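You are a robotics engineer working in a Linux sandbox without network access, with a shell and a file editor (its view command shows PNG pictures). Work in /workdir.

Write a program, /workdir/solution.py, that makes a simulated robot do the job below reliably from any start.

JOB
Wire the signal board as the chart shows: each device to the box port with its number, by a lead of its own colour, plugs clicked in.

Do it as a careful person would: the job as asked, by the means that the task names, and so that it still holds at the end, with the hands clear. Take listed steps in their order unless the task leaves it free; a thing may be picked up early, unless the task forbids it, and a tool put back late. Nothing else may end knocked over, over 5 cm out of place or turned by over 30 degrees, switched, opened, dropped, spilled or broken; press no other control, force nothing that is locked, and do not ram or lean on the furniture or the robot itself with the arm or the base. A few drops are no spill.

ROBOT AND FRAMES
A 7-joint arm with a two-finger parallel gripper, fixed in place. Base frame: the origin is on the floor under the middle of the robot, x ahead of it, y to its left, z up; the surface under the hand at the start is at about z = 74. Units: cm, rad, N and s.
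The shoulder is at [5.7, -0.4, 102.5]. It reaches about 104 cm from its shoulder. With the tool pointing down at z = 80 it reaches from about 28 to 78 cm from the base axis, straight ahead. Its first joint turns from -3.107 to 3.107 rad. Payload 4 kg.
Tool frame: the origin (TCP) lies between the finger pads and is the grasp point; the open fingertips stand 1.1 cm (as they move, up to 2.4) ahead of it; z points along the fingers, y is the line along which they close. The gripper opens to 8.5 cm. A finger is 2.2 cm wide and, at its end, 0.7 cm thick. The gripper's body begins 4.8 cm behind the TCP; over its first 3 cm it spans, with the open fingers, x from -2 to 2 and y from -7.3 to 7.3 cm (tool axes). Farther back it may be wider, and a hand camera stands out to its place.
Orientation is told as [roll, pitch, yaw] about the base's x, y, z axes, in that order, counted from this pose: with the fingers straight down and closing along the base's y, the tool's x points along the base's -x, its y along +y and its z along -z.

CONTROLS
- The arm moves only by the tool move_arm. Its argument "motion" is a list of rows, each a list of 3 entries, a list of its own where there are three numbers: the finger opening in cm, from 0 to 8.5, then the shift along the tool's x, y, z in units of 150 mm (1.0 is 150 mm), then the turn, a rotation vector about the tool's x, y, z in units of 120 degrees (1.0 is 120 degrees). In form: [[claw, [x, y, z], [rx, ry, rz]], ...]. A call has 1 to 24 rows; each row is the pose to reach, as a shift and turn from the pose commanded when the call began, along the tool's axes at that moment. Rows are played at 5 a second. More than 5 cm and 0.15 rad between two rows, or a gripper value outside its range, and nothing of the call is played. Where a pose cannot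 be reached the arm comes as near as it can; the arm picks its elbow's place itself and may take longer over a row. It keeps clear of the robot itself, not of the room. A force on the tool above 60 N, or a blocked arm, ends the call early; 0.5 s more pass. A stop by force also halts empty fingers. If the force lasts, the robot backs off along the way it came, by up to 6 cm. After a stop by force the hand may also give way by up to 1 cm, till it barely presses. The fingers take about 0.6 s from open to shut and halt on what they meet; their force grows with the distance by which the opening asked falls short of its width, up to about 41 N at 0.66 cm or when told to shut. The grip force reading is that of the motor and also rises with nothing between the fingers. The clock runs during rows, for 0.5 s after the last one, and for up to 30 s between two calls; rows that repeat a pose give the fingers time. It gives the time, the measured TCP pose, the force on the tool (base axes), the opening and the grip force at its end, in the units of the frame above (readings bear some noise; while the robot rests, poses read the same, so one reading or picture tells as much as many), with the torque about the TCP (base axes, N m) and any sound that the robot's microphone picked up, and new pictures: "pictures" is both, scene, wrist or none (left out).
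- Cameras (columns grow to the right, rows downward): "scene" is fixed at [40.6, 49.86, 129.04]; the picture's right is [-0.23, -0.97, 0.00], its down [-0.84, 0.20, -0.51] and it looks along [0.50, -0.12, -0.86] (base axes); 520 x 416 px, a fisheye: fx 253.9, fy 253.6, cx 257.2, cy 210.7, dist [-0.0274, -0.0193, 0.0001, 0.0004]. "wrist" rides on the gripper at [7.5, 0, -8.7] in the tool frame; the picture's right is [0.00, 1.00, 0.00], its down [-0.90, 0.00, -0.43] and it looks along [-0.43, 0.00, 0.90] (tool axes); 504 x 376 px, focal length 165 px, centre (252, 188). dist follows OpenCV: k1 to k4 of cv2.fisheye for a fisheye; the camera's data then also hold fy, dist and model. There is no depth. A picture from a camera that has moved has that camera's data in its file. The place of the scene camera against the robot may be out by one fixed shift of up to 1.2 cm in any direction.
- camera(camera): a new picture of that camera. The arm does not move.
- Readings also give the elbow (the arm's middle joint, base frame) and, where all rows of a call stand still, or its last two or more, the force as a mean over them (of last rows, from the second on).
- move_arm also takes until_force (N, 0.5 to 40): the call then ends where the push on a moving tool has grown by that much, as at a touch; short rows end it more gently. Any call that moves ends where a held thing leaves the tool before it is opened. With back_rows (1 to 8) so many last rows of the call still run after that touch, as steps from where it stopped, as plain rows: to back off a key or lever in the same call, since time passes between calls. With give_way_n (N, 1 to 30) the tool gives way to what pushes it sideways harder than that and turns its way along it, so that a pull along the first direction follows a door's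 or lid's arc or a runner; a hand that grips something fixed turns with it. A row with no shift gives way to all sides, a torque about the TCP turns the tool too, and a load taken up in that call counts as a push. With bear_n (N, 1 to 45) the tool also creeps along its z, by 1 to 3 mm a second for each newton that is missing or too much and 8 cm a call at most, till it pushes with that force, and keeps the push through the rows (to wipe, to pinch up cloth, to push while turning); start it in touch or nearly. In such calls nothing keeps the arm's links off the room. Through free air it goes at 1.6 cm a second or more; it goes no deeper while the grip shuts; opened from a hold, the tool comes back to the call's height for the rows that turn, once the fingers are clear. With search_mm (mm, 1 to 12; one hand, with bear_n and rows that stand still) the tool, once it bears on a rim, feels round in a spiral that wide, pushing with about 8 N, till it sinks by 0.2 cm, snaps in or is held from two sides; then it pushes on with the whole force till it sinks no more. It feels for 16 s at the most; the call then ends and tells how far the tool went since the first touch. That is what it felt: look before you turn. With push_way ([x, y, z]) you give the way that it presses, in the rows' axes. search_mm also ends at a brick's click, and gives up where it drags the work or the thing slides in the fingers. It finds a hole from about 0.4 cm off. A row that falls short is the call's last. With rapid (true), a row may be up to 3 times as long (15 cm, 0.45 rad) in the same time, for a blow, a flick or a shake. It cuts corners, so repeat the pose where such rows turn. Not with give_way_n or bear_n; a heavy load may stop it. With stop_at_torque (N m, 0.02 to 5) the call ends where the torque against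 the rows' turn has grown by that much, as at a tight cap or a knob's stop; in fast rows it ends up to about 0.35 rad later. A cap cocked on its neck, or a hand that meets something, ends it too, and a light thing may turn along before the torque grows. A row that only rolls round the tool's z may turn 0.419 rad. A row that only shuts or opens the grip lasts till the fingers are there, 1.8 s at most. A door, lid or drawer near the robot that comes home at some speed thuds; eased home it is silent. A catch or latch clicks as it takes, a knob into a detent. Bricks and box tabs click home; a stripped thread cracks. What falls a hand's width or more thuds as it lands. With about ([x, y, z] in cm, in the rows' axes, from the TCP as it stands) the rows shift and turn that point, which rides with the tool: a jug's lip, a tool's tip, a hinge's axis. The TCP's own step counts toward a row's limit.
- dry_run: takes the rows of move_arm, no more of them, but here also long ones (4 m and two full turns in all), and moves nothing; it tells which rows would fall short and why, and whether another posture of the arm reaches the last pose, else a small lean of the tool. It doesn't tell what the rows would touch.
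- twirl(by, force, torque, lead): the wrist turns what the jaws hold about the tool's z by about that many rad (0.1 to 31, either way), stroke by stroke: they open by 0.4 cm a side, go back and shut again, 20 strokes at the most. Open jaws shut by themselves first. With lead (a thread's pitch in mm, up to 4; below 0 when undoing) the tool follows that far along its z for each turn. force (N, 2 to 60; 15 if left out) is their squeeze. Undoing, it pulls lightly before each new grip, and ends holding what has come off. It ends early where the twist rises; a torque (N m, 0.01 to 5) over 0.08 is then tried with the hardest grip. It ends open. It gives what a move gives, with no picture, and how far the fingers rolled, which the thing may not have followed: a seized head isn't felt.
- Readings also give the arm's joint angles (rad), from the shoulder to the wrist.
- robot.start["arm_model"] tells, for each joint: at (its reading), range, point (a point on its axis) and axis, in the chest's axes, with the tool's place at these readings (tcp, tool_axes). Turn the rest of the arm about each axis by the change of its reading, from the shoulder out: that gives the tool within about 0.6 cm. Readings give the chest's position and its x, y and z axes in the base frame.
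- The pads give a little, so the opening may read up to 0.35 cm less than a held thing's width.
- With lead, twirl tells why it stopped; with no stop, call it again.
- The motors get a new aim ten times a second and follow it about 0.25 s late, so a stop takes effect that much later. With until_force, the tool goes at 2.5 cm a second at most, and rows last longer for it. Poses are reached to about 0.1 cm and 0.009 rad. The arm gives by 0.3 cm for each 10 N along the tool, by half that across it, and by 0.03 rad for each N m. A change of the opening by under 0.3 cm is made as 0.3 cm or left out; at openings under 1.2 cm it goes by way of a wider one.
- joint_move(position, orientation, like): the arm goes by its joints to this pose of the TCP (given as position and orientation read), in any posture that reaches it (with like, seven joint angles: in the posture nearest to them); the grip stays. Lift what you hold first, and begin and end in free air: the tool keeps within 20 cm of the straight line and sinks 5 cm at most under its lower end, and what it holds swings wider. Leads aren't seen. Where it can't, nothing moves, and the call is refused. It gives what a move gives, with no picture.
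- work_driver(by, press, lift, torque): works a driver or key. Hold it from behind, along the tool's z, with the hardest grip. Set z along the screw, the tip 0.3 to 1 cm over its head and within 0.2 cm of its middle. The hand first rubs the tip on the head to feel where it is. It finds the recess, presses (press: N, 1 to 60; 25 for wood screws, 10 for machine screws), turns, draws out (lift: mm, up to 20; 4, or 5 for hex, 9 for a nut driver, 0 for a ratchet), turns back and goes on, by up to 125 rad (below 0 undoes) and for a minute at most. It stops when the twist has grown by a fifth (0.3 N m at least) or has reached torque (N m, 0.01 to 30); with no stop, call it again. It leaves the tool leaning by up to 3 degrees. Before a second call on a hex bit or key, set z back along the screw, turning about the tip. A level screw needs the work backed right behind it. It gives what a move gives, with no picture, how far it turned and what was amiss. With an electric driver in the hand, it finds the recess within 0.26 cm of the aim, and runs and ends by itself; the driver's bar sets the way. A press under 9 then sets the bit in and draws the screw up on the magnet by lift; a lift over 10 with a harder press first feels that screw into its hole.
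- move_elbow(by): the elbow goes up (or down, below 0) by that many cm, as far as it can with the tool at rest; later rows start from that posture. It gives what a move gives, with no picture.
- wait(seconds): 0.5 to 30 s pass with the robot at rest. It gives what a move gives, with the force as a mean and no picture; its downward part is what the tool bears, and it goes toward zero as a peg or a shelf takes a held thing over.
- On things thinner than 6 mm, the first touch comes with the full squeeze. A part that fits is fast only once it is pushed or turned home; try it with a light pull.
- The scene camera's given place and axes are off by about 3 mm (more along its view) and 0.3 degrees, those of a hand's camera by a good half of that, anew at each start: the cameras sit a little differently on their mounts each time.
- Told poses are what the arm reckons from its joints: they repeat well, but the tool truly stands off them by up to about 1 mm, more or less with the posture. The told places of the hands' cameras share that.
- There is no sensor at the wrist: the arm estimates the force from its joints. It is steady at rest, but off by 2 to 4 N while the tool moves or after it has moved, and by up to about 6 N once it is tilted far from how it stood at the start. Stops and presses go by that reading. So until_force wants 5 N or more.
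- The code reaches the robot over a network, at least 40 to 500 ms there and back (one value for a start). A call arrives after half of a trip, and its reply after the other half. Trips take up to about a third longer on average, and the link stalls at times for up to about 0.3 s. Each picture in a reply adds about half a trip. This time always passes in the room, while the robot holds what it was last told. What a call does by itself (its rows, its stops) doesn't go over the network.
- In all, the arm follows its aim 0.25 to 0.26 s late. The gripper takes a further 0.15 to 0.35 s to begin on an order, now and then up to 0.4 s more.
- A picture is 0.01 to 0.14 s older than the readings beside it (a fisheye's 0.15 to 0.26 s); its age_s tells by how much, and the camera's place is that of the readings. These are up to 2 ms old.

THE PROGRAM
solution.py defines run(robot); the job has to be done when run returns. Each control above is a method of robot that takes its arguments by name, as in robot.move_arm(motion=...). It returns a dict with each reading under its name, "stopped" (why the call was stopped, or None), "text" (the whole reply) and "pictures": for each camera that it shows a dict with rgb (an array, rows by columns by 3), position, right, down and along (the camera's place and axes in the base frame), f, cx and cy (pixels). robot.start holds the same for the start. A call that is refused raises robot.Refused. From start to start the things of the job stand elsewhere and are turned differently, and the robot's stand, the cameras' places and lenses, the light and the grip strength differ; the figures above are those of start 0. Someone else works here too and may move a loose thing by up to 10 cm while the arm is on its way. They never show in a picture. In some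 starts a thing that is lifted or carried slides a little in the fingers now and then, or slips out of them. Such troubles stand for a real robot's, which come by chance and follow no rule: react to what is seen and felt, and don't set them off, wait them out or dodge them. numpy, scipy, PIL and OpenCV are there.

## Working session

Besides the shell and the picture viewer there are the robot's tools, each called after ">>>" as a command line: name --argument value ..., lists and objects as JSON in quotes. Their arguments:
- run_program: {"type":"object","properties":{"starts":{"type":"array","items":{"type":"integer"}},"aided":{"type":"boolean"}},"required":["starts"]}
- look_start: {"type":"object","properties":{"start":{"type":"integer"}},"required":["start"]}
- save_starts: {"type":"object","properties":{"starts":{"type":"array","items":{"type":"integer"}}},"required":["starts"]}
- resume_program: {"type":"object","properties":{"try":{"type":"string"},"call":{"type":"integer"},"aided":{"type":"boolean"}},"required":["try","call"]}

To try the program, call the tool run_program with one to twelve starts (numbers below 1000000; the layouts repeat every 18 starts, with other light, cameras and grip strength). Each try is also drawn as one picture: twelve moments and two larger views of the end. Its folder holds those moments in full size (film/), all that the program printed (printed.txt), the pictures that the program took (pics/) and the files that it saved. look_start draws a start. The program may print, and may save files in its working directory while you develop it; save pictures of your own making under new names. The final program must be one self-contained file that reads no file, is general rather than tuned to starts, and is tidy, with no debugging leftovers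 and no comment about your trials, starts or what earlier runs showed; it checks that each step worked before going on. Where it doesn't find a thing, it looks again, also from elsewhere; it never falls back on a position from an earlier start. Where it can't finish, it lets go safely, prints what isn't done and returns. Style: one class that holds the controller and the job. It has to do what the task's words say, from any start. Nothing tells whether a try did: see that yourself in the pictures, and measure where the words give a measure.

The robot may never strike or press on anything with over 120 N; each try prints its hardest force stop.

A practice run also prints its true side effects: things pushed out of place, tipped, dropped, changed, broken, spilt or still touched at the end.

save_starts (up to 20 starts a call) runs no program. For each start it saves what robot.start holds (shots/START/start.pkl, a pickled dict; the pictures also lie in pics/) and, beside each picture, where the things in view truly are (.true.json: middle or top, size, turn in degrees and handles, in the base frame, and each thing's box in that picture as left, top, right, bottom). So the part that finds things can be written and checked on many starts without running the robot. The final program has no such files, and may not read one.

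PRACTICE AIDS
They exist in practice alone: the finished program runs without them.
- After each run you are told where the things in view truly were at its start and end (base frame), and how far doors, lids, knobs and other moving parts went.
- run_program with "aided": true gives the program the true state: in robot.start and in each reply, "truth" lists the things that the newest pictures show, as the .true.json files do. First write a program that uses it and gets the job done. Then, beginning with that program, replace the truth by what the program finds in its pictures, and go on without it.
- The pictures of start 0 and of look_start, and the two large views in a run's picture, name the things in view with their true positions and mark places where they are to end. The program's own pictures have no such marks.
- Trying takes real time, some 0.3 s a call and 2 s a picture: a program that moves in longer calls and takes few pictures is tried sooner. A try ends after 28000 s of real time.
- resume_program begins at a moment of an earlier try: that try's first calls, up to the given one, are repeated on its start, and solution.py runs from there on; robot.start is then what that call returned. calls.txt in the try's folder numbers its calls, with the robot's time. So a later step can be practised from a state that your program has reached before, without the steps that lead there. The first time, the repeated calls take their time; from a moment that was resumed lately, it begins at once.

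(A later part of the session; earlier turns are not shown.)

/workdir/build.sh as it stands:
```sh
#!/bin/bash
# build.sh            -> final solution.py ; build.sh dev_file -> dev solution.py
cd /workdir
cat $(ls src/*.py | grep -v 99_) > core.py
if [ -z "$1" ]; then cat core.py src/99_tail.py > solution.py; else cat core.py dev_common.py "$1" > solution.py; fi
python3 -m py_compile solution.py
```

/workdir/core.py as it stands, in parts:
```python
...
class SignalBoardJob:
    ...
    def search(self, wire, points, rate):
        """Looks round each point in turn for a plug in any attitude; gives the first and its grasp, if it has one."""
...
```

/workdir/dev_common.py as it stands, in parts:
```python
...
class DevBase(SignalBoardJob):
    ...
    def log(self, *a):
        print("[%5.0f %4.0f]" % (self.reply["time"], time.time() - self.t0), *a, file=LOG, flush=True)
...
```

```bash
cd /workdir && cat src/80_job* src/99_tail* d_a.py
```

```text
    # ------------------------------------------------------------------- job

    def trace(self, *words):
        pass

    def survey(self):
        """Finds the board, the chart and the leads, and calibrates the hand's camera on the way."""
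        self.take_ready_posture()
        self.grip(READY)
        for x, y in ((58, 6), (58, -20), (58, 30), (45, 0), (72, 0)):
            shot = self.look(np.array([x, y, self.table + BOARD_HEIGHT]), 44, 0, 0.25)
            if shot:
                self.read_white(shot)
                self.board = self.spot_board(shot)
            if self.board:
                break
        else:
            raise Trouble("the board was not found")
        self.chart = Record(origin=self.board.origin, axes=self.board.axes, low=(20, -60, -9), high=(60, 60, 28))
        overview = shot
        for aside in (0, 15, -15):
            shot = self.look(self.from_board([26, aside, 0]), 48, 0, 0.7)
            if shot and self.find_chart(shot):
                break
        views = [self.look(self.from_board([3, v, 0]), distance, heading, lean) for v, distance, heading, lean in
                 ((4, 20, 1.5, 0.35), (0, 21, 0, 0.1), (0, 20, 0, 0.65), (-4, 20, -1.5, 0.35))]
        height = self.feel_height()
        scans = [self.look(self.from_board([u, v, -BOARD_HEIGHT]), 30, 0, 0.1) for u, v in
                 ((-4, -28), (18, -28), (18, 30), (-4, 30))]
        views, scans = [s for s in views if s], [s for s in scans if s]
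        if not self.calibrate(views + scans, height):
            raise Trouble("the board could not be measured")
        self.find_edge(overview)
        self.wires = self.read_wiring(views)
        if not self.wires:
            raise Trouble("the labels could not be read")
        self.sweep = 1 if self.to_board(self.arm.point[0])[1] < 0 else -1
        self.wires.sort(key=lambda wire: self.sweep * wire.port[1])
        u, v = np.meshgrid(np.arange(self.edge - 3, 40, 0.4), np.arange(-60, 60, 0.4), indexing="ij")
        self.ground = self.from_board(np.stack([u, v, 0 * u + 0.3 - BOARD_HEIGHT], -1))
        self.clutter = np.zeros(u.shape, bool)
        for shot in scans:
            self.take_stock(shot)

    def scan(self, point, distance=28):
        shot = self.look(point, distance, heading_of(point), 0.15, strict=0.5)
        return self.take_stock(shot) if shot else []

    def scan_table(self):
        for u, v in ((-4, -28), (18, -30), (18, 30), (-4, 30), (-12, 0), (30, 36), (30, -36), (4, 48), (4, -48), (17, 0)):
            self.scan(self.from_board([u, v, -BOARD_HEIGHT]), 30)

    def best_of(self, plugs, rate, styles):
        """The plug with the least sum of its rating and its grasp's cost, and that grasp, if it has one."""
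        plugs = sorted((plug for plug in plugs if np.isfinite(rate(plug))), key=rate)
        best = (np.inf, plugs[0] if plugs else None, None)
        for plug in plugs:
            grasp = rate(plug) < best[0] and self.any_grasp(plug, styles)
            if grasp and rate(plug) + grasp.cost < best[0]:
                best = (rate(plug) + grasp.cost, plug, grasp)
        return best[1:]

    def search(self, wire, points, rate):
        """Looks round each point in turn for a plug in any attitude; gives the first and its grasp, if it has one."""
        for point, lean in points:
            plugs = self.inspect(wire.colour, point, self.board.axes[:, 1], 8.0, heading_of(self.board.axes[:, 0]), 5.0, lean)
            plugs = [plug for plug in plugs if np.isfinite(rate(plug))]
            if plugs and self.seated_of(wire):
                plugs = [min(plugs, key=rate)]
            if plugs:
                return self.best_of(plugs, rate, wire.styles)
        return None, None

    def surroundings(self, point):
        """Points on the table that cover the area round this one, nearest first, each with a lean to look at it."""
        u, v, _ = self.to_board(point)
        places = [(np.clip(u + a, self.lane(), 18), v + b, 1 - BOARD_HEIGHT) for a in (0, -11, 11) for b in (0, -11, 11)]
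        places = sorted(set(places), key=lambda place: np.hypot(place[0] - u, place[1] - v))
        return [(point, 0.2) for point in self.from_board(places)]

    @staticmethod
    def is_known(plug, others):
        return any(length(plug.centre - other.centre) < 1.2 and plug.way @ other.way > 0.9 for other in others)

    def find_lead(self, wire, bend):
        """A plug of a loose lead of the wire's colour, and a grasp for it if it could be measured and has one.

        Leads in front of the board go first, then those on the side where it is finished, while few arch in the way.
        """
        free_ends = [other.end for other in self.wires if other.colour == wire.colour and len(self.seated_of(other)) == 1]

        def rate(plug):
            u, v, _ = self.to_board(plug.centre)
            if any(length(plug.centre - end) < 2.5 for end in free_ends):
                return np.inf
            in_lane = u < PLATE_SPAN[0] and abs(v) < PLATE_SPAN[2] + 3
            return u / 3 - 9 * (1.3 if in_lane else self.sweep * np.sign(v)) - 2.5 * bend * self.bend_of(plug)

        while self.stale:
            self.scan(self.stale.pop())
        if wire.end is not None:
            point, wire.end = wire.end, None
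            plug, grasp = self.search(wire, self.surroundings(point),
                                      lambda p: np.inf if self.is_known(p, wire.others) else length(p.centre - point) / 2)
            if plug:
                wire.bend = self.bend_of(plug) or wire.bend * (length(plug.centre - point) < 2.5)
                return plug, grasp
        scanned = False
        for _ in range(5):
            plug, grasp = self.best_of([p for p in self.loose if p.colour == wire.colour], rate, wire.styles)
            if plug and (grasp is None or self.missed(plug) >= 2):
                return plug, None
            if plug:
                self.trace("chosen", plug.colour, self.to_board(plug.centre), np.degrees(heading_of(plug.way)), grasp.for_plugging, self.bend_of(plug))
                rough, heading = plug, heading_of(plug.centre)
                heading += 0.5 * wrap(heading_of(rough.way) - heading) * grasp.for_plugging
                plugs = self.inspect(wire.colour, rough.centre, unit(np.cross(UP, rough.way)), 2.0, heading, 3.5)
                plug, grasp = self.best_of(plugs, lambda p: 3 * length(p.centre - rough.centre), wire.styles)
                if plug is None:
                    self.misses.append(rough.centre)
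                    self.forget(rough)
                    self.scan(rough.centre)
            elif scanned:
                places = [(u, v, 1 - BOARD_HEIGHT) for u in (self.lane() + 2, 2, 13) for v in (-22, -11, 0, 11, 22)]
                plug, grasp = self.search(wire, [(point, 0.2) for point in self.from_board(places)], rate)
            else:
                self.scan_table()
                scanned = True
            if plug:
                wire.bend = self.bend_of(plug)
                return plug, grasp
        raise Trouble("no %s lead could be found" % wire.colour)

    def hangs_over_edge(self, point):
        """Whether a lead was last seen crossing the table's front edge near this point."""
        local = self.to_board(self.ground)
        strip = (np.abs(local[..., 0] - self.edge - 0.3) < 0.5) & (np.abs(local[..., 1] - self.to_board(point)[1]) < 10)
        return self.clutter[strip].sum() >= 3

    def find_free_end(self, wire, anchor):
        """The measured second plug of a lead that has one end in the anchor socket, and a grasp for it."""
        base = self.socket_point(anchor)

        def rate(plug):
            lying = plug.centre[2] < self.table + PLUG_RADIUS + 0.1
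            if self.is_known(plug, wire.others) or length(plug.centre - base) > 28 or (lying and self.bend_of(plug)):
                return np.inf
            return length(plug.centre - wire.end) / 4 + 3 * lying + 2 * ramp(plug.way @ unit(base - plug.centre), 0, 0.7)

        places = [place for place in self.surroundings(wire.end) if length(place[0] - base) < 24]
        places.insert(1, (self.from_board([PLATE_SPAN[0] - 0.6, self.to_board(wire.end)[1], 2.5 - BOARD_HEIGHT]), 0.7))
        plug, grasp = self.search(wire, places, rate)
        if grasp:
            return plug, grasp
        wire.inwards = np.clip(wire.inwards + (2.7 if self.hangs_over_edge(wire.end) else -1.5), -2.0, 3.5)
        return None, None

    def take_lead(self, wire):
        """Takes a loose lead by one plug; False if it first had to be laid within reach."""
        plug, grasp = self.find_lead(wire, -np.sign(self.plan_insertion(wire.device)))
        wire.end = plug.centre
        wire.others = [p for p in self.loose if p.colour == wire.colour and length(p.centre - plug.centre) > 5.5]
        if grasp is None or self.missed(plug) >= 2 or (wire.moves == 0 and (grasp.cost > 10 or plug.score < 0.8)):
            wire.moves += 1
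            place = self.draw_aside(plug)
            if place is not None:
                wire.end = place
                return False
        if grasp is None:
            self.forget(plug)
            wire.end = None
            raise Trouble("the plug cannot be got at")
        self.take(plug, grasp)
        self.stale.append(plug.centre - 4 * plug.way)
        self.loose = [p for p in self.loose if p.colour != plug.colour or length(p.centre - plug.centre) > 5.5]
        if not grasp.for_plugging:
            wire.end = self.lay_within_reach(wire.styles, wire.bend)
            return False
        self.clutter &= segment_distance(self.ground, plug.centre + 2 * plug.way, plug.centre - 17 * plug.way) > 6
        return True

    def plug_first_end(self, wire):
        bearing = self.plan_insertion(wire.device, -wire.bend)
        wire.end, wire.moves = self.carry_lead(wire.device, bearing, wire.bend, wire.inwards), 0
        self.insert(wire.device, bearing)

    def seated_of(self, wire):
        return [socket for socket in (wire.device, wire.port) if socket in self.seated]

    def advance(self, wire):
        """Takes the next step that a wire needs."""
        if self.held is not None:
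            self.let_go()
        if not self.seated_of(wire):
            wire.styles = self.styles_for(wire.device, STEEP)
            if self.take_lead(wire):
                self.plug_first_end(wire)
            return
        anchor, = self.seated_of(wire)
        socket = wire.port if anchor == wire.device else wire.device
        wire.styles = self.styles_for(socket, SHALLOW)
        plug, grasp = self.find_free_end(wire, anchor) if wire.moves < 4 else (None, None)
        self.trace("FREE END", self.to_board(wire.end)[:2], plug and (self.to_board(plug.centre) + [0, 0, 4], np.degrees([heading_of(plug.way), np.arcsin(plug.way[2])]), grasp.for_plugging))
        if plug is None:
            self.unplug(anchor, wire)
            self.plug_first_end(wire)
            return
        wire.end, wire.moves = plug.centre, wire.moves + 1
        self.take(plug, grasp)
        if grasp.for_plugging:
            bearing = self.plan_insertion(socket)
            self.carry_free_end(anchor, socket, bearing)
            self.insert(socket, bearing)
        else:
            wire.end = self.stand_free_end(anchor, wire.styles)

    def let_go(self):
        """Lowers the held plug onto what is under it and opens the fingers; gives its place."""
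        tip = self.position + self.axes @ (self.held.centre + TIP * self.held.way)
        self.glide(self.position - max(tip[2] - self.table - PLUG_RADIUS, 0) * UP, step=0.4, until_force=7)
        place = self.position + self.axes @ self.held.centre
        self.release()
        self.glide(self.aim[0] + 2 * UP - 3 * self.axes[:, 2], step=1.0)
        return place

    def recover(self, wire):
        """Gets the hand free after a step that failed, laying down what it holds."""
        if self.held is not None:
            place = self.position + self.axes @ self.held.centre
            if not self.seated_of(wire):
                way = np.linspace(wire.end, place, 1 + int(length(place - wire.end) / 20 + 0.7))
                self.stale += [np.append(point[:2], self.table) for point in way]
            wire.end = place
            self.grip(0.0)
            if self.still_holds():
                self.glide(self.aim[0] + 4 * UP, step=1.0)
                try:
                    anchors = self.seated_of(wire)
                    wire.end = self.stand_free_end(anchors[0], wire.styles) if anchors else self.lay_within_reach(STEEP, wire.bend)
                except Trouble:
                    wire.end = self.let_go()
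                return
        self.release()
        self.glide(self.aim[0] + 2 * UP - 3 * self.axes[:, 2], step=1.0)
        if self.awkwardness(self.joints) > 2.5:
            self.take_ready_posture()

    def is_empty(self, shot, socket):
        """Whether a picture from nearly above shows the socket's colourless hole."""
        point, circle = self.socket_point(socket), level(np.arange(12) * np.pi / 6)
        sight = self.eye(shot)[0] - point
        pixels = self.project(shot, point + np.array([0.15 * circle, circle]))
        if length(sight[:2]) > 0.45 * sight[2] or sample(shot.free, pixels).min() < 0.9:
            return False
        hole, ring = np.ptp(sample(shot.rgb / self.white, pixels), axis=-1)
        light = np.percentile(shot.rgb.max(-1)[shot.free > 0], 80)
        return hole.mean() < max(0.48 * np.percentile(ring, 30), 0.07 * light)

    def check_sockets(self, known):
        """Looks whether a plug has been pulled out, twice if one was heard; the known loose plugs are not that one."""
        heard, self.popped, count = self.popped, False, len(self.seated)
        places = [self.socket_local(socket)[1] for socket in self.seated] or [0.0]
        for u, margin, way in ((6.5, 2, self.sweep), (9.0, -2, -self.sweep)):
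            for v in np.linspace(min(places) - margin, max(places) + margin, 2 + int(np.ptp(places) / 8))[::way]:
                shot = self.look(self.from_board([u, v, 0]), 29, heading_of(self.board.axes[:, 0]), 0.1)
                for wire in self.wires if shot else []:
                    for socket in self.seated_of(wire):
                        if self.is_empty(shot, socket):
                            self.trace("EMPTY", socket)
                            self.seated.remove(socket)
                            wire.end, wire.moves = self.socket_point(socket), 0
                            wire.others = [plug for plug in known if plug.colour == wire.colour]
            if len(self.seated) < count or not heard:
                break

    def next_wire(self, last):
        """The wire to work on: the last one while it is under way, else the first that is not done."""
        waiting = [wire for wire in self.wires if len(self.seated_of(wire)) < 2 and wire.steps < 14]
        if any(wire is last for wire in waiting) and self.seated_of(last):
            return last
        return min(waiting, key=lambda wire: wire.steps // 8, default=None)

    def work(self):
        """Takes step after step till every wire is done and seen to be so, or has used up its steps."""
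        wire, unchecked = self.next_wire(None), False
        while wire:
            known = list(self.loose)
            wire.steps += 1
            if not self.attempt(self.advance, wire):
                self.attempt(self.recover, wire)
            for _ in range(3):
                if self.popped or unchecked or self.next_wire(wire) is None:
                    unchecked = not self.attempt(self.check_sockets, known)
                if not (self.popped or unchecked):
                    break
            wire = self.next_wire(wire)

    def attempt(self, step, *arguments):
        """Whether a step went through; if not, it says why."""
        try:
            step(*arguments)
        except Trouble as trouble:
            print("Trouble:", trouble)
            self.trace("TROUBLE", trouble)
            return False
        return True

    def run(self):
        try:
            self.survey()
            self.work()
        except Trouble as trouble:
            print("Stopped:", trouble)
        try:
            if self.held is not None:
                self.let_go()
            self.glide(self.raised(self.here(), 32, 0, 0)[:3])
        except Trouble as trouble:
            print("The hand could not be taken clear:", trouble)
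        undone = [wire.port[1] + 1 for wire in self.wires if len(self.seated_of(wire)) < 2]
        if not self.wires:
            print("Not done: no device is wired.")
        elif undone:
            print("Not done: the leads to ports", ", ".join(map(str, sorted(undone))))
        else:
            print("Every device is wired to its port.")


def run(robot):
    SignalBoardJob(robot).run()
class Dev(DevBase):
    LIMIT = 3600
    def trace(self, *a):
        if a[0] == "FREE END" and self.robot.last.get("truth") is not None:
            a = a + ("|", self.lead_text(self.socket_point(self.wire.device) + 2.1 * UP, self.wire.device), "bend", self.wire.bend)
        super().trace(*a)
    def check_sockets(self, known):
        super().check_sockets(known); self.trace("looked")
    def work(self):
        self.log("survey", self.board.origin, len(self.loose)); super().work()
    def attempt(self, step, *a):
        import io, contextlib
        with contextlib.redirect_stdout(io.StringIO()): return super().attempt(step, *a)
    def advance(self, wire):
        self.wire = wire
        if wire.steps == 1:
            wire.steps = 0; self.checkpoint("w%d" % [w is wire for w in self.wires].index(True)); wire.steps = 1
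        if wire.steps > 12 or self.reply["time"] > self.LIMIT: raise SystemExit
        super().advance(wire)
def run(robot):
    j = Dev(robot)
    try:
        j.run(); j.log("END", len(j.seated))
    except SystemExit: j.log("STOPPED")
    except Exception:
        j.log(traceback.format_exc()[-900:])
    j.dump()
```

```bash
cd /workdir && cat mkw.sh mkr.py d_w.py dev_common.py ed.py sm.py; ls runs | tail -20; nproc
```

```text
sed "s/RUN/$1/; s/WIRE/$2/g" ${3:-d_w.py} > d_r.py; ./build.sh d_r.py; grep "CHECKPOINT w$2" runs/$1/log.txt
# mkr.py run wire [limit]: dev build that resumes from a checkpoint
import sys,subprocess,pickle,glob
d=glob.glob('/workdir/runs/'+sys.argv[1])[0]; ck='%s/ck_w%s.pkl'%(d,sys.argv[2])
s=open('d_a.py').read()
s=s.replace('j = Dev(robot)','Dev.survey = lambda s: None; j = Dev(robot, "%s")'%ck)
if len(sys.argv)>3: s=s.replace('LIMIT = 3600','LIMIT = %s'%sys.argv[3])
open('d_r.py','w').write(s); subprocess.run(['./build.sh','d_r.py'])
import core
print('call',pickle.load(open(ck,'rb'))['n'])
from PIL import Image
class Dev(DevBase):
    ims = []
    def crop(self, tag):
        r = self.robot.camera(camera="scene"); P = r["pictures"]["scene"]
        l = (self.spot - P["position"]) @ np.column_stack([P["right"], P["down"], P["along"]])
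        if "dist" in P and P.get("model") == "fisheye":
            x, y = cv2.fisheye.projectPoints(l[None, None], np.zeros(3), np.zeros(3), np.array([[P["f"], 0, P["cx"]], [0, P["fy"], P["cy"]], [0, 0, 1]]), np.array(P["dist"], float))[0][0, 0]
        else: x, y = P["cx"] + P["f"] * l[0] / l[2], P["cy"] + P["f"] * l[1] / l[2]
        h = int(P["f"] * 24 / length(l)); im = cv2.copyMakeBorder(np.asarray(P["rgb"], np.uint8), h, h, h, h, 0)[int(y):int(y) + 2 * h, int(x):int(x) + 2 * h]
        im = cv2.resize(im, (380, 380), interpolation=cv2.INTER_CUBIC); im = np.clip(im * (215 / np.percentile(im, 92)), 0, 255).astype(np.uint8); cv2.putText(im, tag, (4, 16), 0, 0.5, (255, 0, 255), 1); self.ims.append(im)
        A = self.position + self.axes @ self.held.centre if self.held else self.socket_point(self.wire.device) + 2.1 * UP
        print(tag, "hand", self.to_board(self.position).round(1), np.degrees(angles_of(self.axes)).round(), self.lead_text(A, self.wire.device))
    def trace(self, *a):
        super().trace(*a)
        if a[0] == "hanging": self.crop("hanging"); self.landing = True
    def play_stations(self, chain, rest=0, step=3.5):
        if not getattr(self, "landing", False): return super().play_stations(chain, rest, step)
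        self.landing = False
        pts = [chain[0] + (chain[1] - chain[0]) * k / 4 for k in range(5)] + list(chain[2:])
        for k, (a, b) in enumerate(zip(pts, pts[1:])):
            super().play_stations([a, b], 0, step)
            if k != 4: self.crop("leg %d" % k)
        return True
    def back_away(self, s, b):
        self.crop("released"); super().back_away(s, b); self.crop("away")
def run(robot):
    j = Dev(robot, "/workdir/runs/RUN/ck_wWIRE.pkl"); w = j.wire = j.wires[WIRE]
    j.spot = j.from_board([-8, j.slot_v(w.device[1]), 3])
    for _ in range(4):
        if j.seated_of(w): break
        j.advance(w)
    print("aim", j.to_board(w.end) - j.socket_local(w.device), "bend", w.bend)
    while len(j.ims) % 4: j.ims.append(j.ims[0] * 0)
    Image.fromarray(np.vstack([np.hstack(j.ims[k:k + 4]) for k in range(0, len(j.ims), 4)])).save("sheet.png")


import pickle, time, sys, traceback
np.set_printoptions(precision=2, suppress=True, linewidth=220)
LOG = open("log.txt", "w")
class Counter:
    def __init__(self, robot, n=0):
        self.__dict__.update(r=robot, n=n, start=robot.start, Refused=robot.Refused, last=None)
    def __getattr__(self, name):
        f = getattr(self.r, name)
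        def call(**k):
            self.n += 1
            self.last = f(**k)
            return self.last
        return call
class DevBase(SignalBoardJob):
    def __init__(self, robot, state=None):
        self.t0 = time.time(); self.shots = []
        if state:
            d = pickle.load(open(state, "rb")); n = d.pop("n")
            self.__dict__.update(d); self.robot = Counter(robot, n)
            if "position" in robot.start: self.note(robot.start)
        else:
            super().__init__(Counter(robot))
    def checkpoint(self, name):
        d = {k: v for k, v in self.__dict__.items() if k not in ("robot", "shots", "t0", "reply")}
        d["n"] = self.robot.n
        d["reply"] = {k: v for k, v in self.reply.items() if k != "pictures"}
        pickle.dump(d, open("ck_%s.pkl" % name, "wb")); self.log("CHECKPOINT", name, "call", self.robot.n)
    def log(self, *a):
        print("[%5.0f %4.0f]" % (self.reply["time"], time.time() - self.t0), *a, file=LOG, flush=True)
    def note(self, reply):
        super().note(reply)
        h = reply.get("heard")
        if h and h != "snap": self.log("HEARD", h, "call", getattr(self.robot, "n", 0))
    def shoot(self):
        s = super().shoot()
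        self.shots.append(Record(rgb=s.rgb.astype(np.uint8), f=s.f, tcp=s.tcp, tool=s.tool, centre=s.centre, time=self.reply["time"], joints=self.joints, truth=self.robot.last.get("truth")))
        s.id = len(self.shots) - 1
        return s
    def play(self, poses, opening=None, **o):
        ok = super().play(poses, opening, **o)
        if not ok and not ("until_force" in o and self.reply["stopped"]):
            self.log("play failed:", self.position, self.joints, [l[:160] for l in self.reply["text"].split("\n") if l.startswith(("stopped", "out of"))])
        return ok
    def swing(self, p, a, j):
        t = self.reply["time"]; q = self.joints
        ok = super().swing(p, a, j); self.log("swing", ok, "%.1fs" % (self.reply["time"] - t)); return ok
    def raise_elbow(self):
        t = self.reply["time"]; q = self.joints; p = self.position
        super().raise_elbow(); self.log("elbow", q, "->", self.joints, self.position - p, "%.1fs" % (self.reply["time"] - t))
    def dump(self, **extra):
        pickle.dump(dict(shots=self.shots, board=self.board, mount=self.mount, chart=self.chart, table=self.table, white=self.white, edge=self.edge, **extra), open("dump.pkl", "wb"))
    def trace(self, *a):
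        self.log(*[np.round(x, 2) if isinstance(x, (float, np.floating)) else x for x in a], "#%d" % (len(self.shots) - 1))
    def scene(self):
        return self.robot.camera(camera="scene")
    def things(self, colour, near=None, reach=34, fresh=True):
        r = self.scene() if fresh else self.robot.last
        out = []
        for t in r.get("truth") or []:
            if colour in t["name"] and ("plug" in t["name"] or "lead" in t["name"]):
                c = np.array(t["centre"])
                if near is None or length(c - near) < reach:
                    b = self.to_board(c) + [0, 0, 4]
                    if "plug" in t["name"]: out.append("P(%.1f %.1f %.1f t%d)" % (*b, t.get("tilt", 0)))
                    else: out.append("L(%.0f %.0f %.0f)" % tuple(b))
        return " ".join(out)
    def lead_state(self, A, reply=None):
        r = reply or self.robot.last
        T = r.get("truth") or []
        for t in T:
            if "lead" in t["name"]:
                c = np.array(t["corners"])
                for cc in (c, c[::-1]):
                    if length(cc[0] - A) < 3.6:
                        ps = [p for p in T if "plug" in p["name"] and length(np.array(p["centre"]) - cc[-1]) < 3.2]
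                        ps.sort(key=lambda p: abs(length(np.array(p["centre"]) - cc[-1]) - 2.67))
                        B = np.array(ps[0]["centre"]) if ps else None
                        return cc, B
        return None, None
    def lead_text(self, A, sock):
        cc, B = self.lead_state(A)
        if cc is None: return "unseen"
        s = self.socket_local(sock) - [0, 0, 4]
        f = lambda p: "(%.0f %.0f %.0f)" % tuple(self.to_board(p) - s)
        if B is None: return "tail%s" % f(cc[-1]) + " via " + f(cc[1]) + f(cc[2])
        w = unit(B - cc[-1])
        return "B(%5.1f %5.1f %4.1f h%4d p%3d)" % (*(self.to_board(B - 0.425 * w) - s), np.degrees(heading_of(w)), np.degrees(np.arcsin(w[2]))) + " via " + f(cc[1]) + f(cc[2])
def sub(path, a, b, count=1):
    path='/workdir/src/'+path+('' if path.endswith('.py') else '.py')
    s=open(path).read(); assert a in s, (path,a); open(path,'w').write(s.replace(a,b,count))
def between(path, start, end, new):
    path='/workdir/src/'+path+('' if path.endswith('.py') else '.py')
    s=open(path).read(); a=s.index(start); b=s.index(end,a) if end else len(s); open(path,'w').write(s[:a]+new+s[b:])
import sys,glob,re
# compact summary of logs: sm.py run-number [starts]
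for d in sorted(glob.glob('/workdir/runs/%s_start*'%sys.argv[1]),key=lambda d:int(d.split('start')[1])):
    st=d.split('start')[1]
    if len(sys.argv)>2 and st not in sys.argv[2:]: continue
    out=[]
    for l in open(d+'/log.txt'):
        m=re.match(r'\[ *(\d+) +\d+\] (.*)',l)
        if not m:
            if l.strip(): out.append('\n   '+l.strip()[:150])
            continue
        t,b=m.groups(); k=b.split()[0]; sh=b.split('#')[-1] if '#' in b else ''
        if k=='CHECKPOINT': out.append('\n %s@%s/%ss'%(b.split()[1],b.split()[3],t))
        elif k=='chosen': out.append('pick'+('' if 'True' in b else '(crude)'))
        elif k=='PECKS':
            s=re.match(r"PECKS \('(.)\w+', (\d)\) (\S+) \[(.*?)\]",b); out.append('%s%s:%d'%(s[1],s[2],len(s[4].split(',')))+('' if abs(float(s[3]))<0.25 else '(s%s)'%s[3]))
        elif k=='PUSH': out[-1]+='/%d%s'%(b.count('/'),'' if 'True' in b else ' NOCLICK')
        elif k=='FREE':
            n=[float(x) for x in re.findall(r'-?\d+\.?\d*',b.split('|')[0].split('#')[0])]
            if 'None' in b: out.append('B:none#%s'%sh+' '+b.split('|')[-1].split('via')[0].strip()*('|' in b))
            else: out.append('B(%.1f %.0f h%d p%d)%s'%(n[2],n[3],n[5],n[6],'' if 'True' in b else 'crude'))
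        elif k=='TROUBLE': out.append('!%s#%s'%(b[8:].split(' #')[0].replace('the ','')[-42:],sh))
        elif k=='set': out.append('set')
        elif k=='MET': out.append('MET')
        elif k=='drawn': out.append('drawn')
        elif k in('cable','swing','measured','insertion','closing','hanging','grip','pecks','survey'): pass
        elif k=='elbow': out.append('e')
        else: out.append(b[:110])
    print('== start',st,' '.join(out))
039_start10
040_start10
041_start10
042_start8
043_start8
044_start18
044_start19
044_start20
044_start21
044_start22
044_start23
044_start24
044_start25
044_start26
044_start27
044_start28
044_start33
045_start33
046_start20
047_start20
2
```

```bash
cd /workdir && python3 sm.py 044 25 | cut -c1-220 | tail -70
```

```text
== start 25 
 w0@26/53s pick(crude) set d7:1/3 B(-11.5 -15 h-117 p0) p8:1/8 
 w1@98/211s pick pick d5:1/3 B(-8.0 4 h-169 p-37) p7:2/3 
 w2@157/328s pick(crude) set d8:1/3 B(-6.5 -12 h-141 p-43) p6:1/3 
 w3@226/482s pick(crude) drawn set d6:1/3 B(-6.5 -18 h-178 p-51) e p5:1/3 
 w4@312/663s pick d4:1/4 B(-7.2 4 h18 p23) !plug has turned in fingers#49 set B(-9.1 -3 h-141 p0) p4:1/3 SNAG 6.5 [-3.6 -0.9 -3.8] #51 
 w5@390/836s pick(crude) pick(crude) pick(crude) set d2:1/3 B(-8.6 16 h-156 p-32) p3:2/3 
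 w6@472/1008s pick(crude) set e d0:1/3 B:none#91 B(-20.4   6.6 -2.8 h 172 p-51) HEARD pop call 563 d0:1/3 B:none#105 B(-19.7  10.8 -1.5 h 158 p-41) HEARD pop call 611 d0:1/3 B:none#123 B(-19.7   8.8 -1.4 h 165 p-40) HEAR
```

```bash
cd /workdir && ./mkw.sh 044_start25 6; head -40 runs/044_start25/calls.txt | cut -c1-150; grep -n "" runs/044_start25/log.txt | sed -n '/w6/,+45p' | cut -c1-230
```

```text
[ 1008  934] CHECKPOINT w6 call 472
1 7.6 s joint_move
2 9.6 s move_arm
3 11.2 s move_arm
4 11.3 s camera
5 15.4 s move_arm
6 15.4 s camera
7 22.4 s move_arm
8 22.5 s camera
9 26.1 s move_arm
10 26.2 s camera
11 28.8 s move_arm
12 28.8 s camera
13 32.9 s move_arm
14 33.2 s camera
15 36.8 s move_arm
16 37.8 s move_arm
17 40.3 s move_arm
18 41.3 s move_arm
19 44.3 s move_arm
20 44.3 s camera
21 46.8 s move_arm
22 46.9 s camera
23 50.7 s move_arm
24 50.8 s camera
25 53.2 s move_arm
26 53.3 s camera
27 62.3 s move_arm
28 62.4 s camera
29 63.9 s move_arm
30 64.0 s camera
31 68.4 s move_arm
32 69.7 s move_arm
33 71.5 s move_arm
34 73.3 s move_arm
35 75.2 s move_arm
36 79.5 s move_arm
37 81.4 s move_arm
38 83.0 s move_arm
39 84.5 s move_arm
40 85.5 s move_arm
144:[ 1008  934] CHECKPOINT w6 call 472
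145:[ 1008  935] insertion ('device', 0) -120.0 1.63 #65
146:[ 1013  939] chosen yellow [21.84 22.41 -3.2 ] -100.0 False 1.0 #66
147:[ 1019  944] measured [21.82 22.2   0.8 ] [-96.27  -0.  ] 0.96 #68
148:[ 1028  949] closing #68
149:[ 1029  950] grip 1.57 22.2 [0.75 0.06 2.16] [ 0.91  0.01 -0.42] [-25.     0.     9.     0.35   0.     2.9    1.27] [-91.59 -24.41  10.03] #68
150:[ 1045  967] set down [-8.9 39.  -3.2] 100.0 0.0 6.15 #68
151:[ 1045  968] insertion ('device', 0) -120.0 1.63 #68
152:[ 1054  975] measured [-9.67 38.32  0.8 ] [84.2 -0. ] 0.94 #71
153:[ 1068  980] closing #71
154:[ 1069  980] grip 1.57 22.9 [-0.57  0.03  1.89] [0.64 0.14 0.76] [50.    8.    0.    0.62 -0.1   2.9   1.87] [91.99 50.02  0.11] #71
155:[ 1071  982] insertion ('device', 0) -120.0 1.66 #71
156:[ 1084  994] hanging #71
157:[ 1086  997] elbow [ 0.94  0.7   1.31  1.19 -0.65  1.69 -1.37] -> [ 0.56  0.48  0.4   1.18 -0.14  1.52 -1.76] [ 0.   -0.02  0.02] 2.6s
158:[ 1099 1010] PECKS ('device', 0) 0.08 [-0.27] [0. 0.] #71
159:[ 1103 1015] PUSH True -0.49/5 -0.66/13 -1.11/13 [0.03 0.02] [ 0.01 -0.01] #71
160:[ 1162 1066] FREE END [-8.6 25.8] None | B(-20.4   6.6 -2.8 h 172 p-51) via (-0 -0 8)(-19 6 -1) bend 1.0 #91
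161:[ 1162 1067] insertion ('device', 0) -120.0 1.63 #91
162:[ 1173 1073] closing #91
163:[ 1174 1075] grip 1.51 22.5 [-0.45 -0.03  1.84] [ 0.64 -0.    0.76] 0 [-120.01  -40.11   -0.29] #91
164:[ 1175 1077] HEARD pop call 563
165:[ 1175 1077] insertion ('device', 0) -120.0 1.64 #91
166:[ 1184 1084] hanging #91
167:[ 1198 1097] PECKS ('device', 0) 0.07 [-0.28] [0. 0.] #91
168:[ 1202 1102] PUSH True -0.48/7 -0.73/15 -1.13/13 [0.03 0.02] [-0.   -0.02] #91
169:[ 1246 1141] FREE END [-5.9 29.8] None | B(-19.7  10.8 -1.5 h 158 p-41) via (0 0 8)(-18 10 -0) bend 1.0 #105
170:[ 1246 1142] insertion ('device', 0) -120.0 1.63 #105
171:[ 1256 1149] closing #105
172:[ 1258 1151] grip 1.51 23.1 [-0.39 -0.    1.9 ] [0.65 0.   0.76] 0 [-119.9   -40.22    0.11] #105
173:[ 1259 1153] HEARD pop call 611
174:[ 1259 1153] insertion ('device', 0) -120.0 1.6 #105
175:[ 1267 1162] hanging #105
176:[ 1280 1178] PECKS ('device', 0) 0.09 [-0.29] [0. 0.] #105
177:[ 1284 1182] PUSH True -0.50/7 -0.71/16 -1.11/12 [0.02 0.01] [0.05 0.01] #105
178:[ 1341 1232] FREE END [-5.1 26.8] None | B(-19.7   8.8 -1.4 h 165 p-40) via (0 0 8)(-18 8 -0) bend 1.0 #123
179:[ 1341 1232] insertion ('device', 0) -120.0 1.63 #123
180:[ 1349 1240] closing #123
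181:[ 1351 1242] grip 1.51 22.5 [-0.41  0.02  1.8 ] [ 0.65 -0.    0.76] 0 [-120.13  -40.22   -0.29] #123
182:[ 1352 1243] HEARD pop call 666
183:[ 1352 1243] insertion ('device', 0) -120.0 1.64 #123
184:[ 1360 1250] hanging #123
185:[ 1373 1262] PECKS ('device', 0) 0.05 [-0.45] [0. 0.] #123
186:[ 1384 1272] PUSH True -0.53/6 -0.67/15 -0.71/19 -0.76/20 -0.77/18 -1.10/15 [0.01 0.04] [0. 0.] #123
187:[ 1440 1322] FREE END [-5.1 26.8] None | B(-19.6  11.2 -1.3 h 159 p-38) via (0 0 8)(-18 11 -0) bend 1.0 #141
188:[ 1440 1322] insertion ('device', 0) -120.0 1.63 #141
189:[ 1450 1327] closing #141
```

>>> resume_program --try "044_start25" --call 472 --aided true

```text
start 25: the program ran to its end; ended at 1136 s after 74 calls; force stops 0; side effects: none; picture: runs/048_start25/film.png
truly, at the start (base frame, cm): yellow lead middle [72.0, 33.5, 74.3]; yellow plug middle [70.3, 23.6, 74.8], turned 100.0 degrees; yellow plug middle [73.7, 23.6, 74.8], turned 161.0 degrees; blue lead middle [53.8, 34.4, 74.3]; blue plug middle [55.5, 24.5, 74.8], turned 66.0 degrees; blue plug middle [58.7, 25.7, 74.8], turned 171.0 degrees; yellow lead middle [82.4, 28.8, 74.3]; yellow plug middle [79.6, 19.1, 74.8], turned 103.0 degrees; yellow plug middle [83.0, 18.7, 74.8], turned 153.0 degrees; blue lead middle [64.4, 33.9, 74.3]; blue plug middle [63.4, 23.9, 74.8], turned 50.0 degrees; blue plug middle [66.8, 24.1, 74.8], turned 156.0 degrees; red lead middle [51.1, -3.6, 74.3]; red plug middle [49.1, 6.3, 74.8], turned -151.0 degrees; red plug middle [52.5, 6.4, 74.8], turned -25.0 degrees; blue lead middle [79.5, -30.3, 74.8]
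truly, at the end (base frame, cm): yellow lead middle [68.1, 1.0, 84.2]; yellow plug middle [70.3, 1.2, 79.6], turned 85.0 degrees; yellow plug middle [61.2, 5.4, 79.6], turned -112.0 degrees; blue lead middle [64.1, -15.1, 83.6]; blue plug middle [61.3, -7.2, 79.6], turned -139.0 degrees; yellow lead middle [53.4, 17.0, 79.2]; yellow plug middle [40.5, 18.5, 70.9], turned 60.0 degrees; yellow plug middle [61.1, 13.7, 79.6], turned -7.0 degrees; blue lead middle [63.0, 33.2, 74.3]; blue plug middle [61.9, 23.4, 74.8], turned 180.0 degrees; blue plug middle [63.6, 23.3, 74.8], turned 3.0 degrees; red lead middle [69.2, -1.1, 82.0]; red plug middle [61.2, -3.1, 79.6], turned -141.0 degrees; red plug middle [70.3, -3.0, 79.8], turned 57.0 degrees; yellow lead middle [68.3, -13.7, 85.7]; yellow plug middle [70.3, -7.2, 79.6], turned 101.0 degrees
hanging hand [-9.6 18.2 29. ] [-90.  -2.   0.] B(-14.3   6.6  7.7 h 153 p-85) via (-10 3 33)(-12 8 30)
leg 0 hand [-9.5 18.2 24.5] [-90. -13.   0.] B(-14.7   6.1  4.1 h 180 p-83) via (-9 3 29)(-12 8 26)
leg 1 hand [-9.5 18.3 19.9] [-90. -24.   0.] B(-17.7   6.3  2.1 h 168 p-78) via (-10 3 25)(-17 6 4)
leg 2 hand [-9.5 18.3 15.5] [-90. -34.   0.] B(-17.9   6.0  2.1 h 135 p-77) via (-10 6 17)(-18 6 4)
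leg 3 hand [-9.5 18.3 11. ] [-90. -44.   0.] B(-19.2   4.9 -6.0 h-165 p-80) via (-9 3 16)(-19 5 -4)
leg 5 hand [-0.8 15.3  6. ] [-120.  -44.   -0.] B(-20.0   4.6 -2.7 h 175 p-56) via (-0 -0 11)(-19 5 -1)
released hand [-0.9 15.2  2.9] [-120.  -42.    0.] B(-20.4   4.7 -2.8 h 172 p-51) via (-0 -0 8)(-19 5 -1)
away hand [-6.1  6.2 13.9] [-120.  -42.    0.] B(-20.4   4.7 -2.8 h 172 p-51) via (-0 -0 8)(-19 5 -1)
aim [-9.5  9.  -4. ] bend 0.0
```

View /workdir/runs/048_start25/sheet.png

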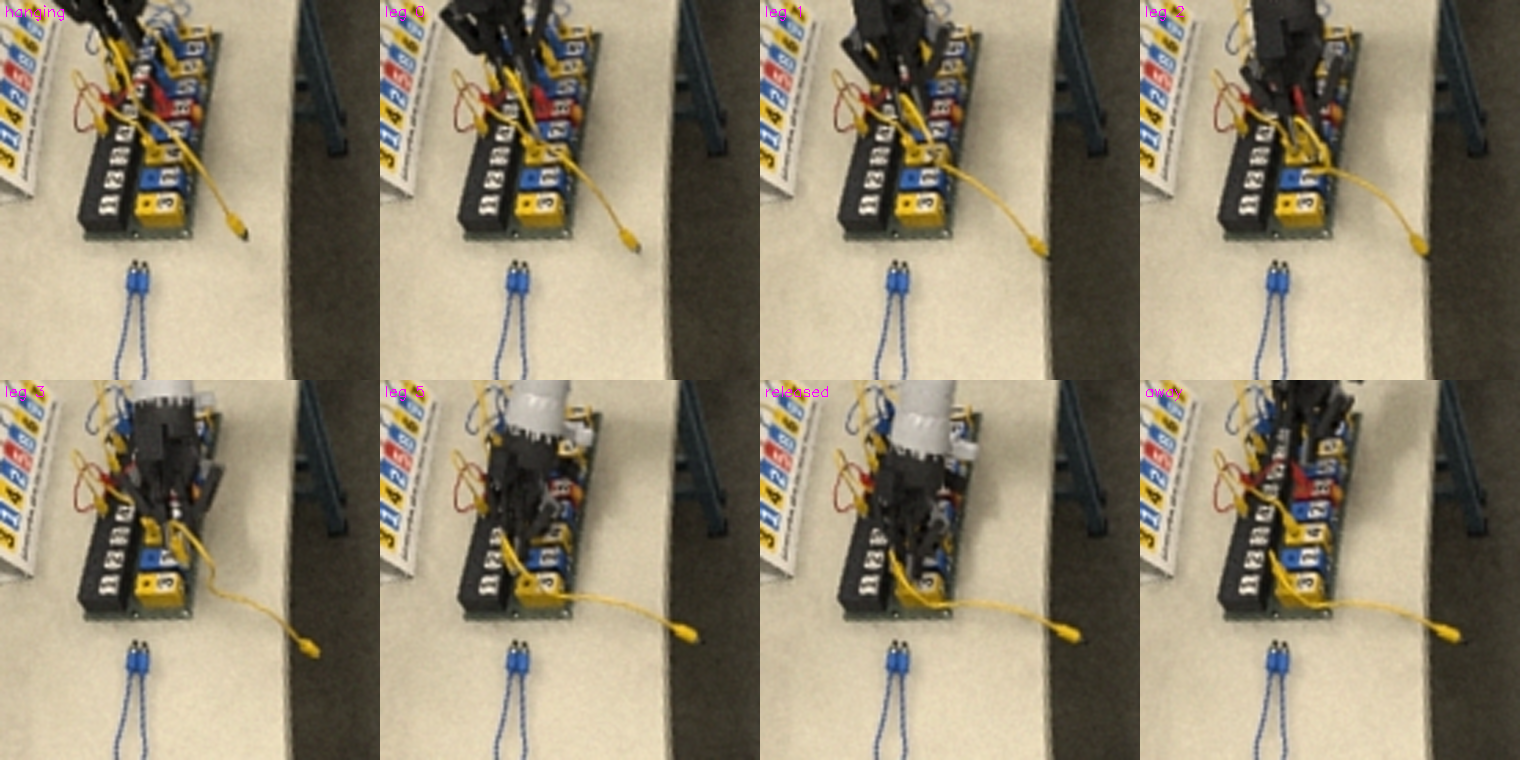

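```bash
cd /workdir && cat > ls_land.py <<'EOF'
import sys,glob,re,numpy as np
rows=[]
for d in sorted(glob.glob('/workdir/runs/%s_start*'%sys.argv[1])):
    st=d.split('start')[1]; last=None; fresh=False; re_=False
    for l in open(d+'/log.txt'):
        b=l.split('] ',1)[-1]
        m=re.match(r"insertion \('device', (\d)\) (\S+)",b)
        if m: last=(int(m[1]),float(m[2]))
        if b.startswith('CHECKPOINT'): n=0
        if b.startswith('hanging'): fresh=True; n+=1
        if b.startswith('FREE END') and fresh:
            fresh=False
            aim=[float(x) for x in re.findall(r'-?\d+\.?\d*',b.split(']')[0])]
            m=re.search(r'B\( *(\S+) +(\S+) +(\S+) h *(\S+) p *(\S+)\)',b)
            bend=float(re.search(r'bend (\S+)',b)[1]); side=-np.sign(last[1])
            if m: rows.append((bend*side,aim[0],float(m[1]),float(m[2])*side,float(m[3]),float(m[4])*side,float(m[5]),st,last[0],last[1],n,'none' if 'None' in b else 'crude' if 'False' in b else '', (aim[1]-4.2*(4-last[0]))*side))
for r in sorted(rows,key=lambda r:(r[0],r[2])):
    if r[10]<=2: print('bs %2d aim %5.1f %4.1f | u %5.1f v %5.1f z %4.1f h %4d p %3d | st %s d%d %4d n%d %s'%(r[0],r[1],r[12],*r[2:12]))
EOF
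python3 ls_land.py 044
```

```text
bs -1 aim  -7.7  2.0 | u  -0.1 v  12.6 z  6.0 h    0 p -87 | st 33 d0  155 n2 
bs  1 aim  -8.6  9.0 | u -20.4 v   6.6 z -2.8 h  172 p -51 | st 25 d0 -120 n1 none
bs  1 aim  -5.9 13.0 | u -19.7 v  10.8 z -1.5 h  158 p -41 | st 25 d0 -120 n2 none
bs  1 aim  -8.6  9.0 | u -15.5 v   5.5 z  1.2 h -159 p  -8 | st 23 d4  -90 n1 
bs  1 aim  -8.6  9.0 | u -10.7 v   9.1 z  1.4 h -165 p -20 | st 23 d6  -90 n1 
bs  1 aim  -8.6  9.0 | u -10.7 v   9.7 z  1.5 h -170 p -21 | st 24 d3  -90 n1 
bs  1 aim  -8.6  9.0 | u -10.6 v   6.4 z  1.4 h -152 p -20 | st 22 d1  -90 n1 
bs  1 aim  -8.6  9.0 | u  -9.7 v   7.7 z  1.4 h -152 p -20 | st 26 d4  -90 n1 crude
bs  1 aim  -8.6  9.0 | u  -9.5 v   6.5 z  1.5 h -146 p -22 | st 27 d4  -90 n1 
bs  1 aim  -8.6  9.0 | u  -9.2 v   7.8 z  1.4 h -151 p -23 | st 33 d4  -90 n1 
bs  1 aim  -8.6  9.0 | u  -8.6 v   7.2 z  1.8 h -156 p -27 | st 25 d2 -120 n1 
bs  1 aim  -8.6  4.0 | u  -8.1 v   3.3 z  1.7 h -140 p -25 | st 25 d4 -140 n1 
bs  1 aim  -8.6  9.0 | u  -7.9 v   8.5 z  1.9 h -171 p -33 | st 25 d5 -140 n1 
bs  1 aim  -8.6  9.0 | u  -7.6 v   9.3 z  2.0 h -148 p -33 | st 22 d4  -90 n1 
bs  1 aim  -8.6  9.0 | u  -7.2 v  18.2 z  1.9 h  136 p -30 | st 18 d4  -90 n1 
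bs  1 aim  -8.6 13.0 | u  -6.9 v  12.6 z  2.2 h  168 p -41 | st 28 d4  -90 n1 
bs  1 aim  -8.6  9.0 | u  -6.8 v   9.6 z  1.8 h -164 p -32 | st 20 d4  -90 n1 
bs  1 aim -10.1  5.0 | u  -6.7 v   6.4 z  2.2 h -158 p -41 | st 21 d4  -90 n2 
bs  1 aim  -8.6 11.0 | u  -5.8 v  10.6 z  1.4 h  170 p -23 | st 21 d4  -90 n1 none
bs  1 aim  -8.6  9.0 | u   0.2 v   7.9 z  1.7 h  156 p -27 | st 27 d7  155 n1 
bs  1 aim  -8.6  9.0 | u   0.7 v  16.9 z  0.9 h   85 p   9 | st 26 d6  120 n1 crude
bs  1 aim -10.1  6.0 | u   3.3 v   8.2 z  3.7 h -153 p -69 | st 19 d4  150 n2 none
```

```bash
cd /workdir && grep -h "FREE END" runs/044_start18/log.txt | head -3 | cut -c1-250; cat > ls_land.py <<'EOF'
import sys,glob,re,numpy as np
rows=[]
for d in sorted(glob.glob('/workdir/runs/%s_start*'%sys.argv[1])):
    st=d.split('start')[1]; last=None; fresh=False; n=0
    for l in open(d+'/log.txt'):
        b=l.split('] ',1)[-1]
        m=re.match(r"insertion \('device', (\d)\) (\S+)",b)
        if m: last=(int(m[1]),float(m[2]))
        if b.startswith('CHECKPOINT'): n=0
        if b.startswith('hanging'): fresh=True; n+=1
        if b.startswith('FREE END') and fresh:
            fresh=False
            x=[float(x) for x in re.findall(r'-?\d+\.?\d*',b.split('|')[0].split('#')[0])]
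            aim=x[:2]
            m=re.search(r'B\( *(\S+) +(\S+) +(\S+) h *(\S+) p *(\S+)\)',b)
            bend=float(re.search(r'bend (\S+)',b)[1]); side=-np.sign(last[1]); v0=4.2*(4-last[0])
            if len(x)>2: B=(x[2],(x[3]-v0)*side,x[4],x[5]*side,x[6])
            elif m: B=(float(m[1]),float(m[2])*side,float(m[3]),float(m[4])*side,float(m[5]))
            else: B=(99,0,0,0,0)
            rows.append((bend*side,aim[0],*B,st,last[0],last[1],n,'none' if 'None' in b else 'crude' if 'False' in b else '', (aim[1]-v0)*side))
for r in sorted(rows,key=lambda r:(r[0],r[2])):
    if r[10]<=1: print('%2d %5.1f %2.0f|%5.1f %4.1f h%4d p%3d|%s d%d %4d %s'%(r[0],r[1],r[12],r[2],r[3],r[5],r[6],r[7],r[8],r[9],r[11]))
EOF
python3 ls_land.py 044 | column -c 170
```

```text
[  130  125] FREE END [-8.6 10.6] (array([-10.2 ,  10.62,   1.28]), array([131.33, -22.55]), True) | unseen bend -1.0 #13
[  254  237] FREE END [-8.6 -4.8] (array([-6.92, -5.56,  2.22]), array([177.24, -41.77]), True) | unseen bend -1.0 #18
[  406  366] FREE END [-9.5 11.8] (array([-9.76, 13.28,  1.44]), array([144.22, -24.92]), True) | unseen bend -0.0 #26bash: column: command not found
```

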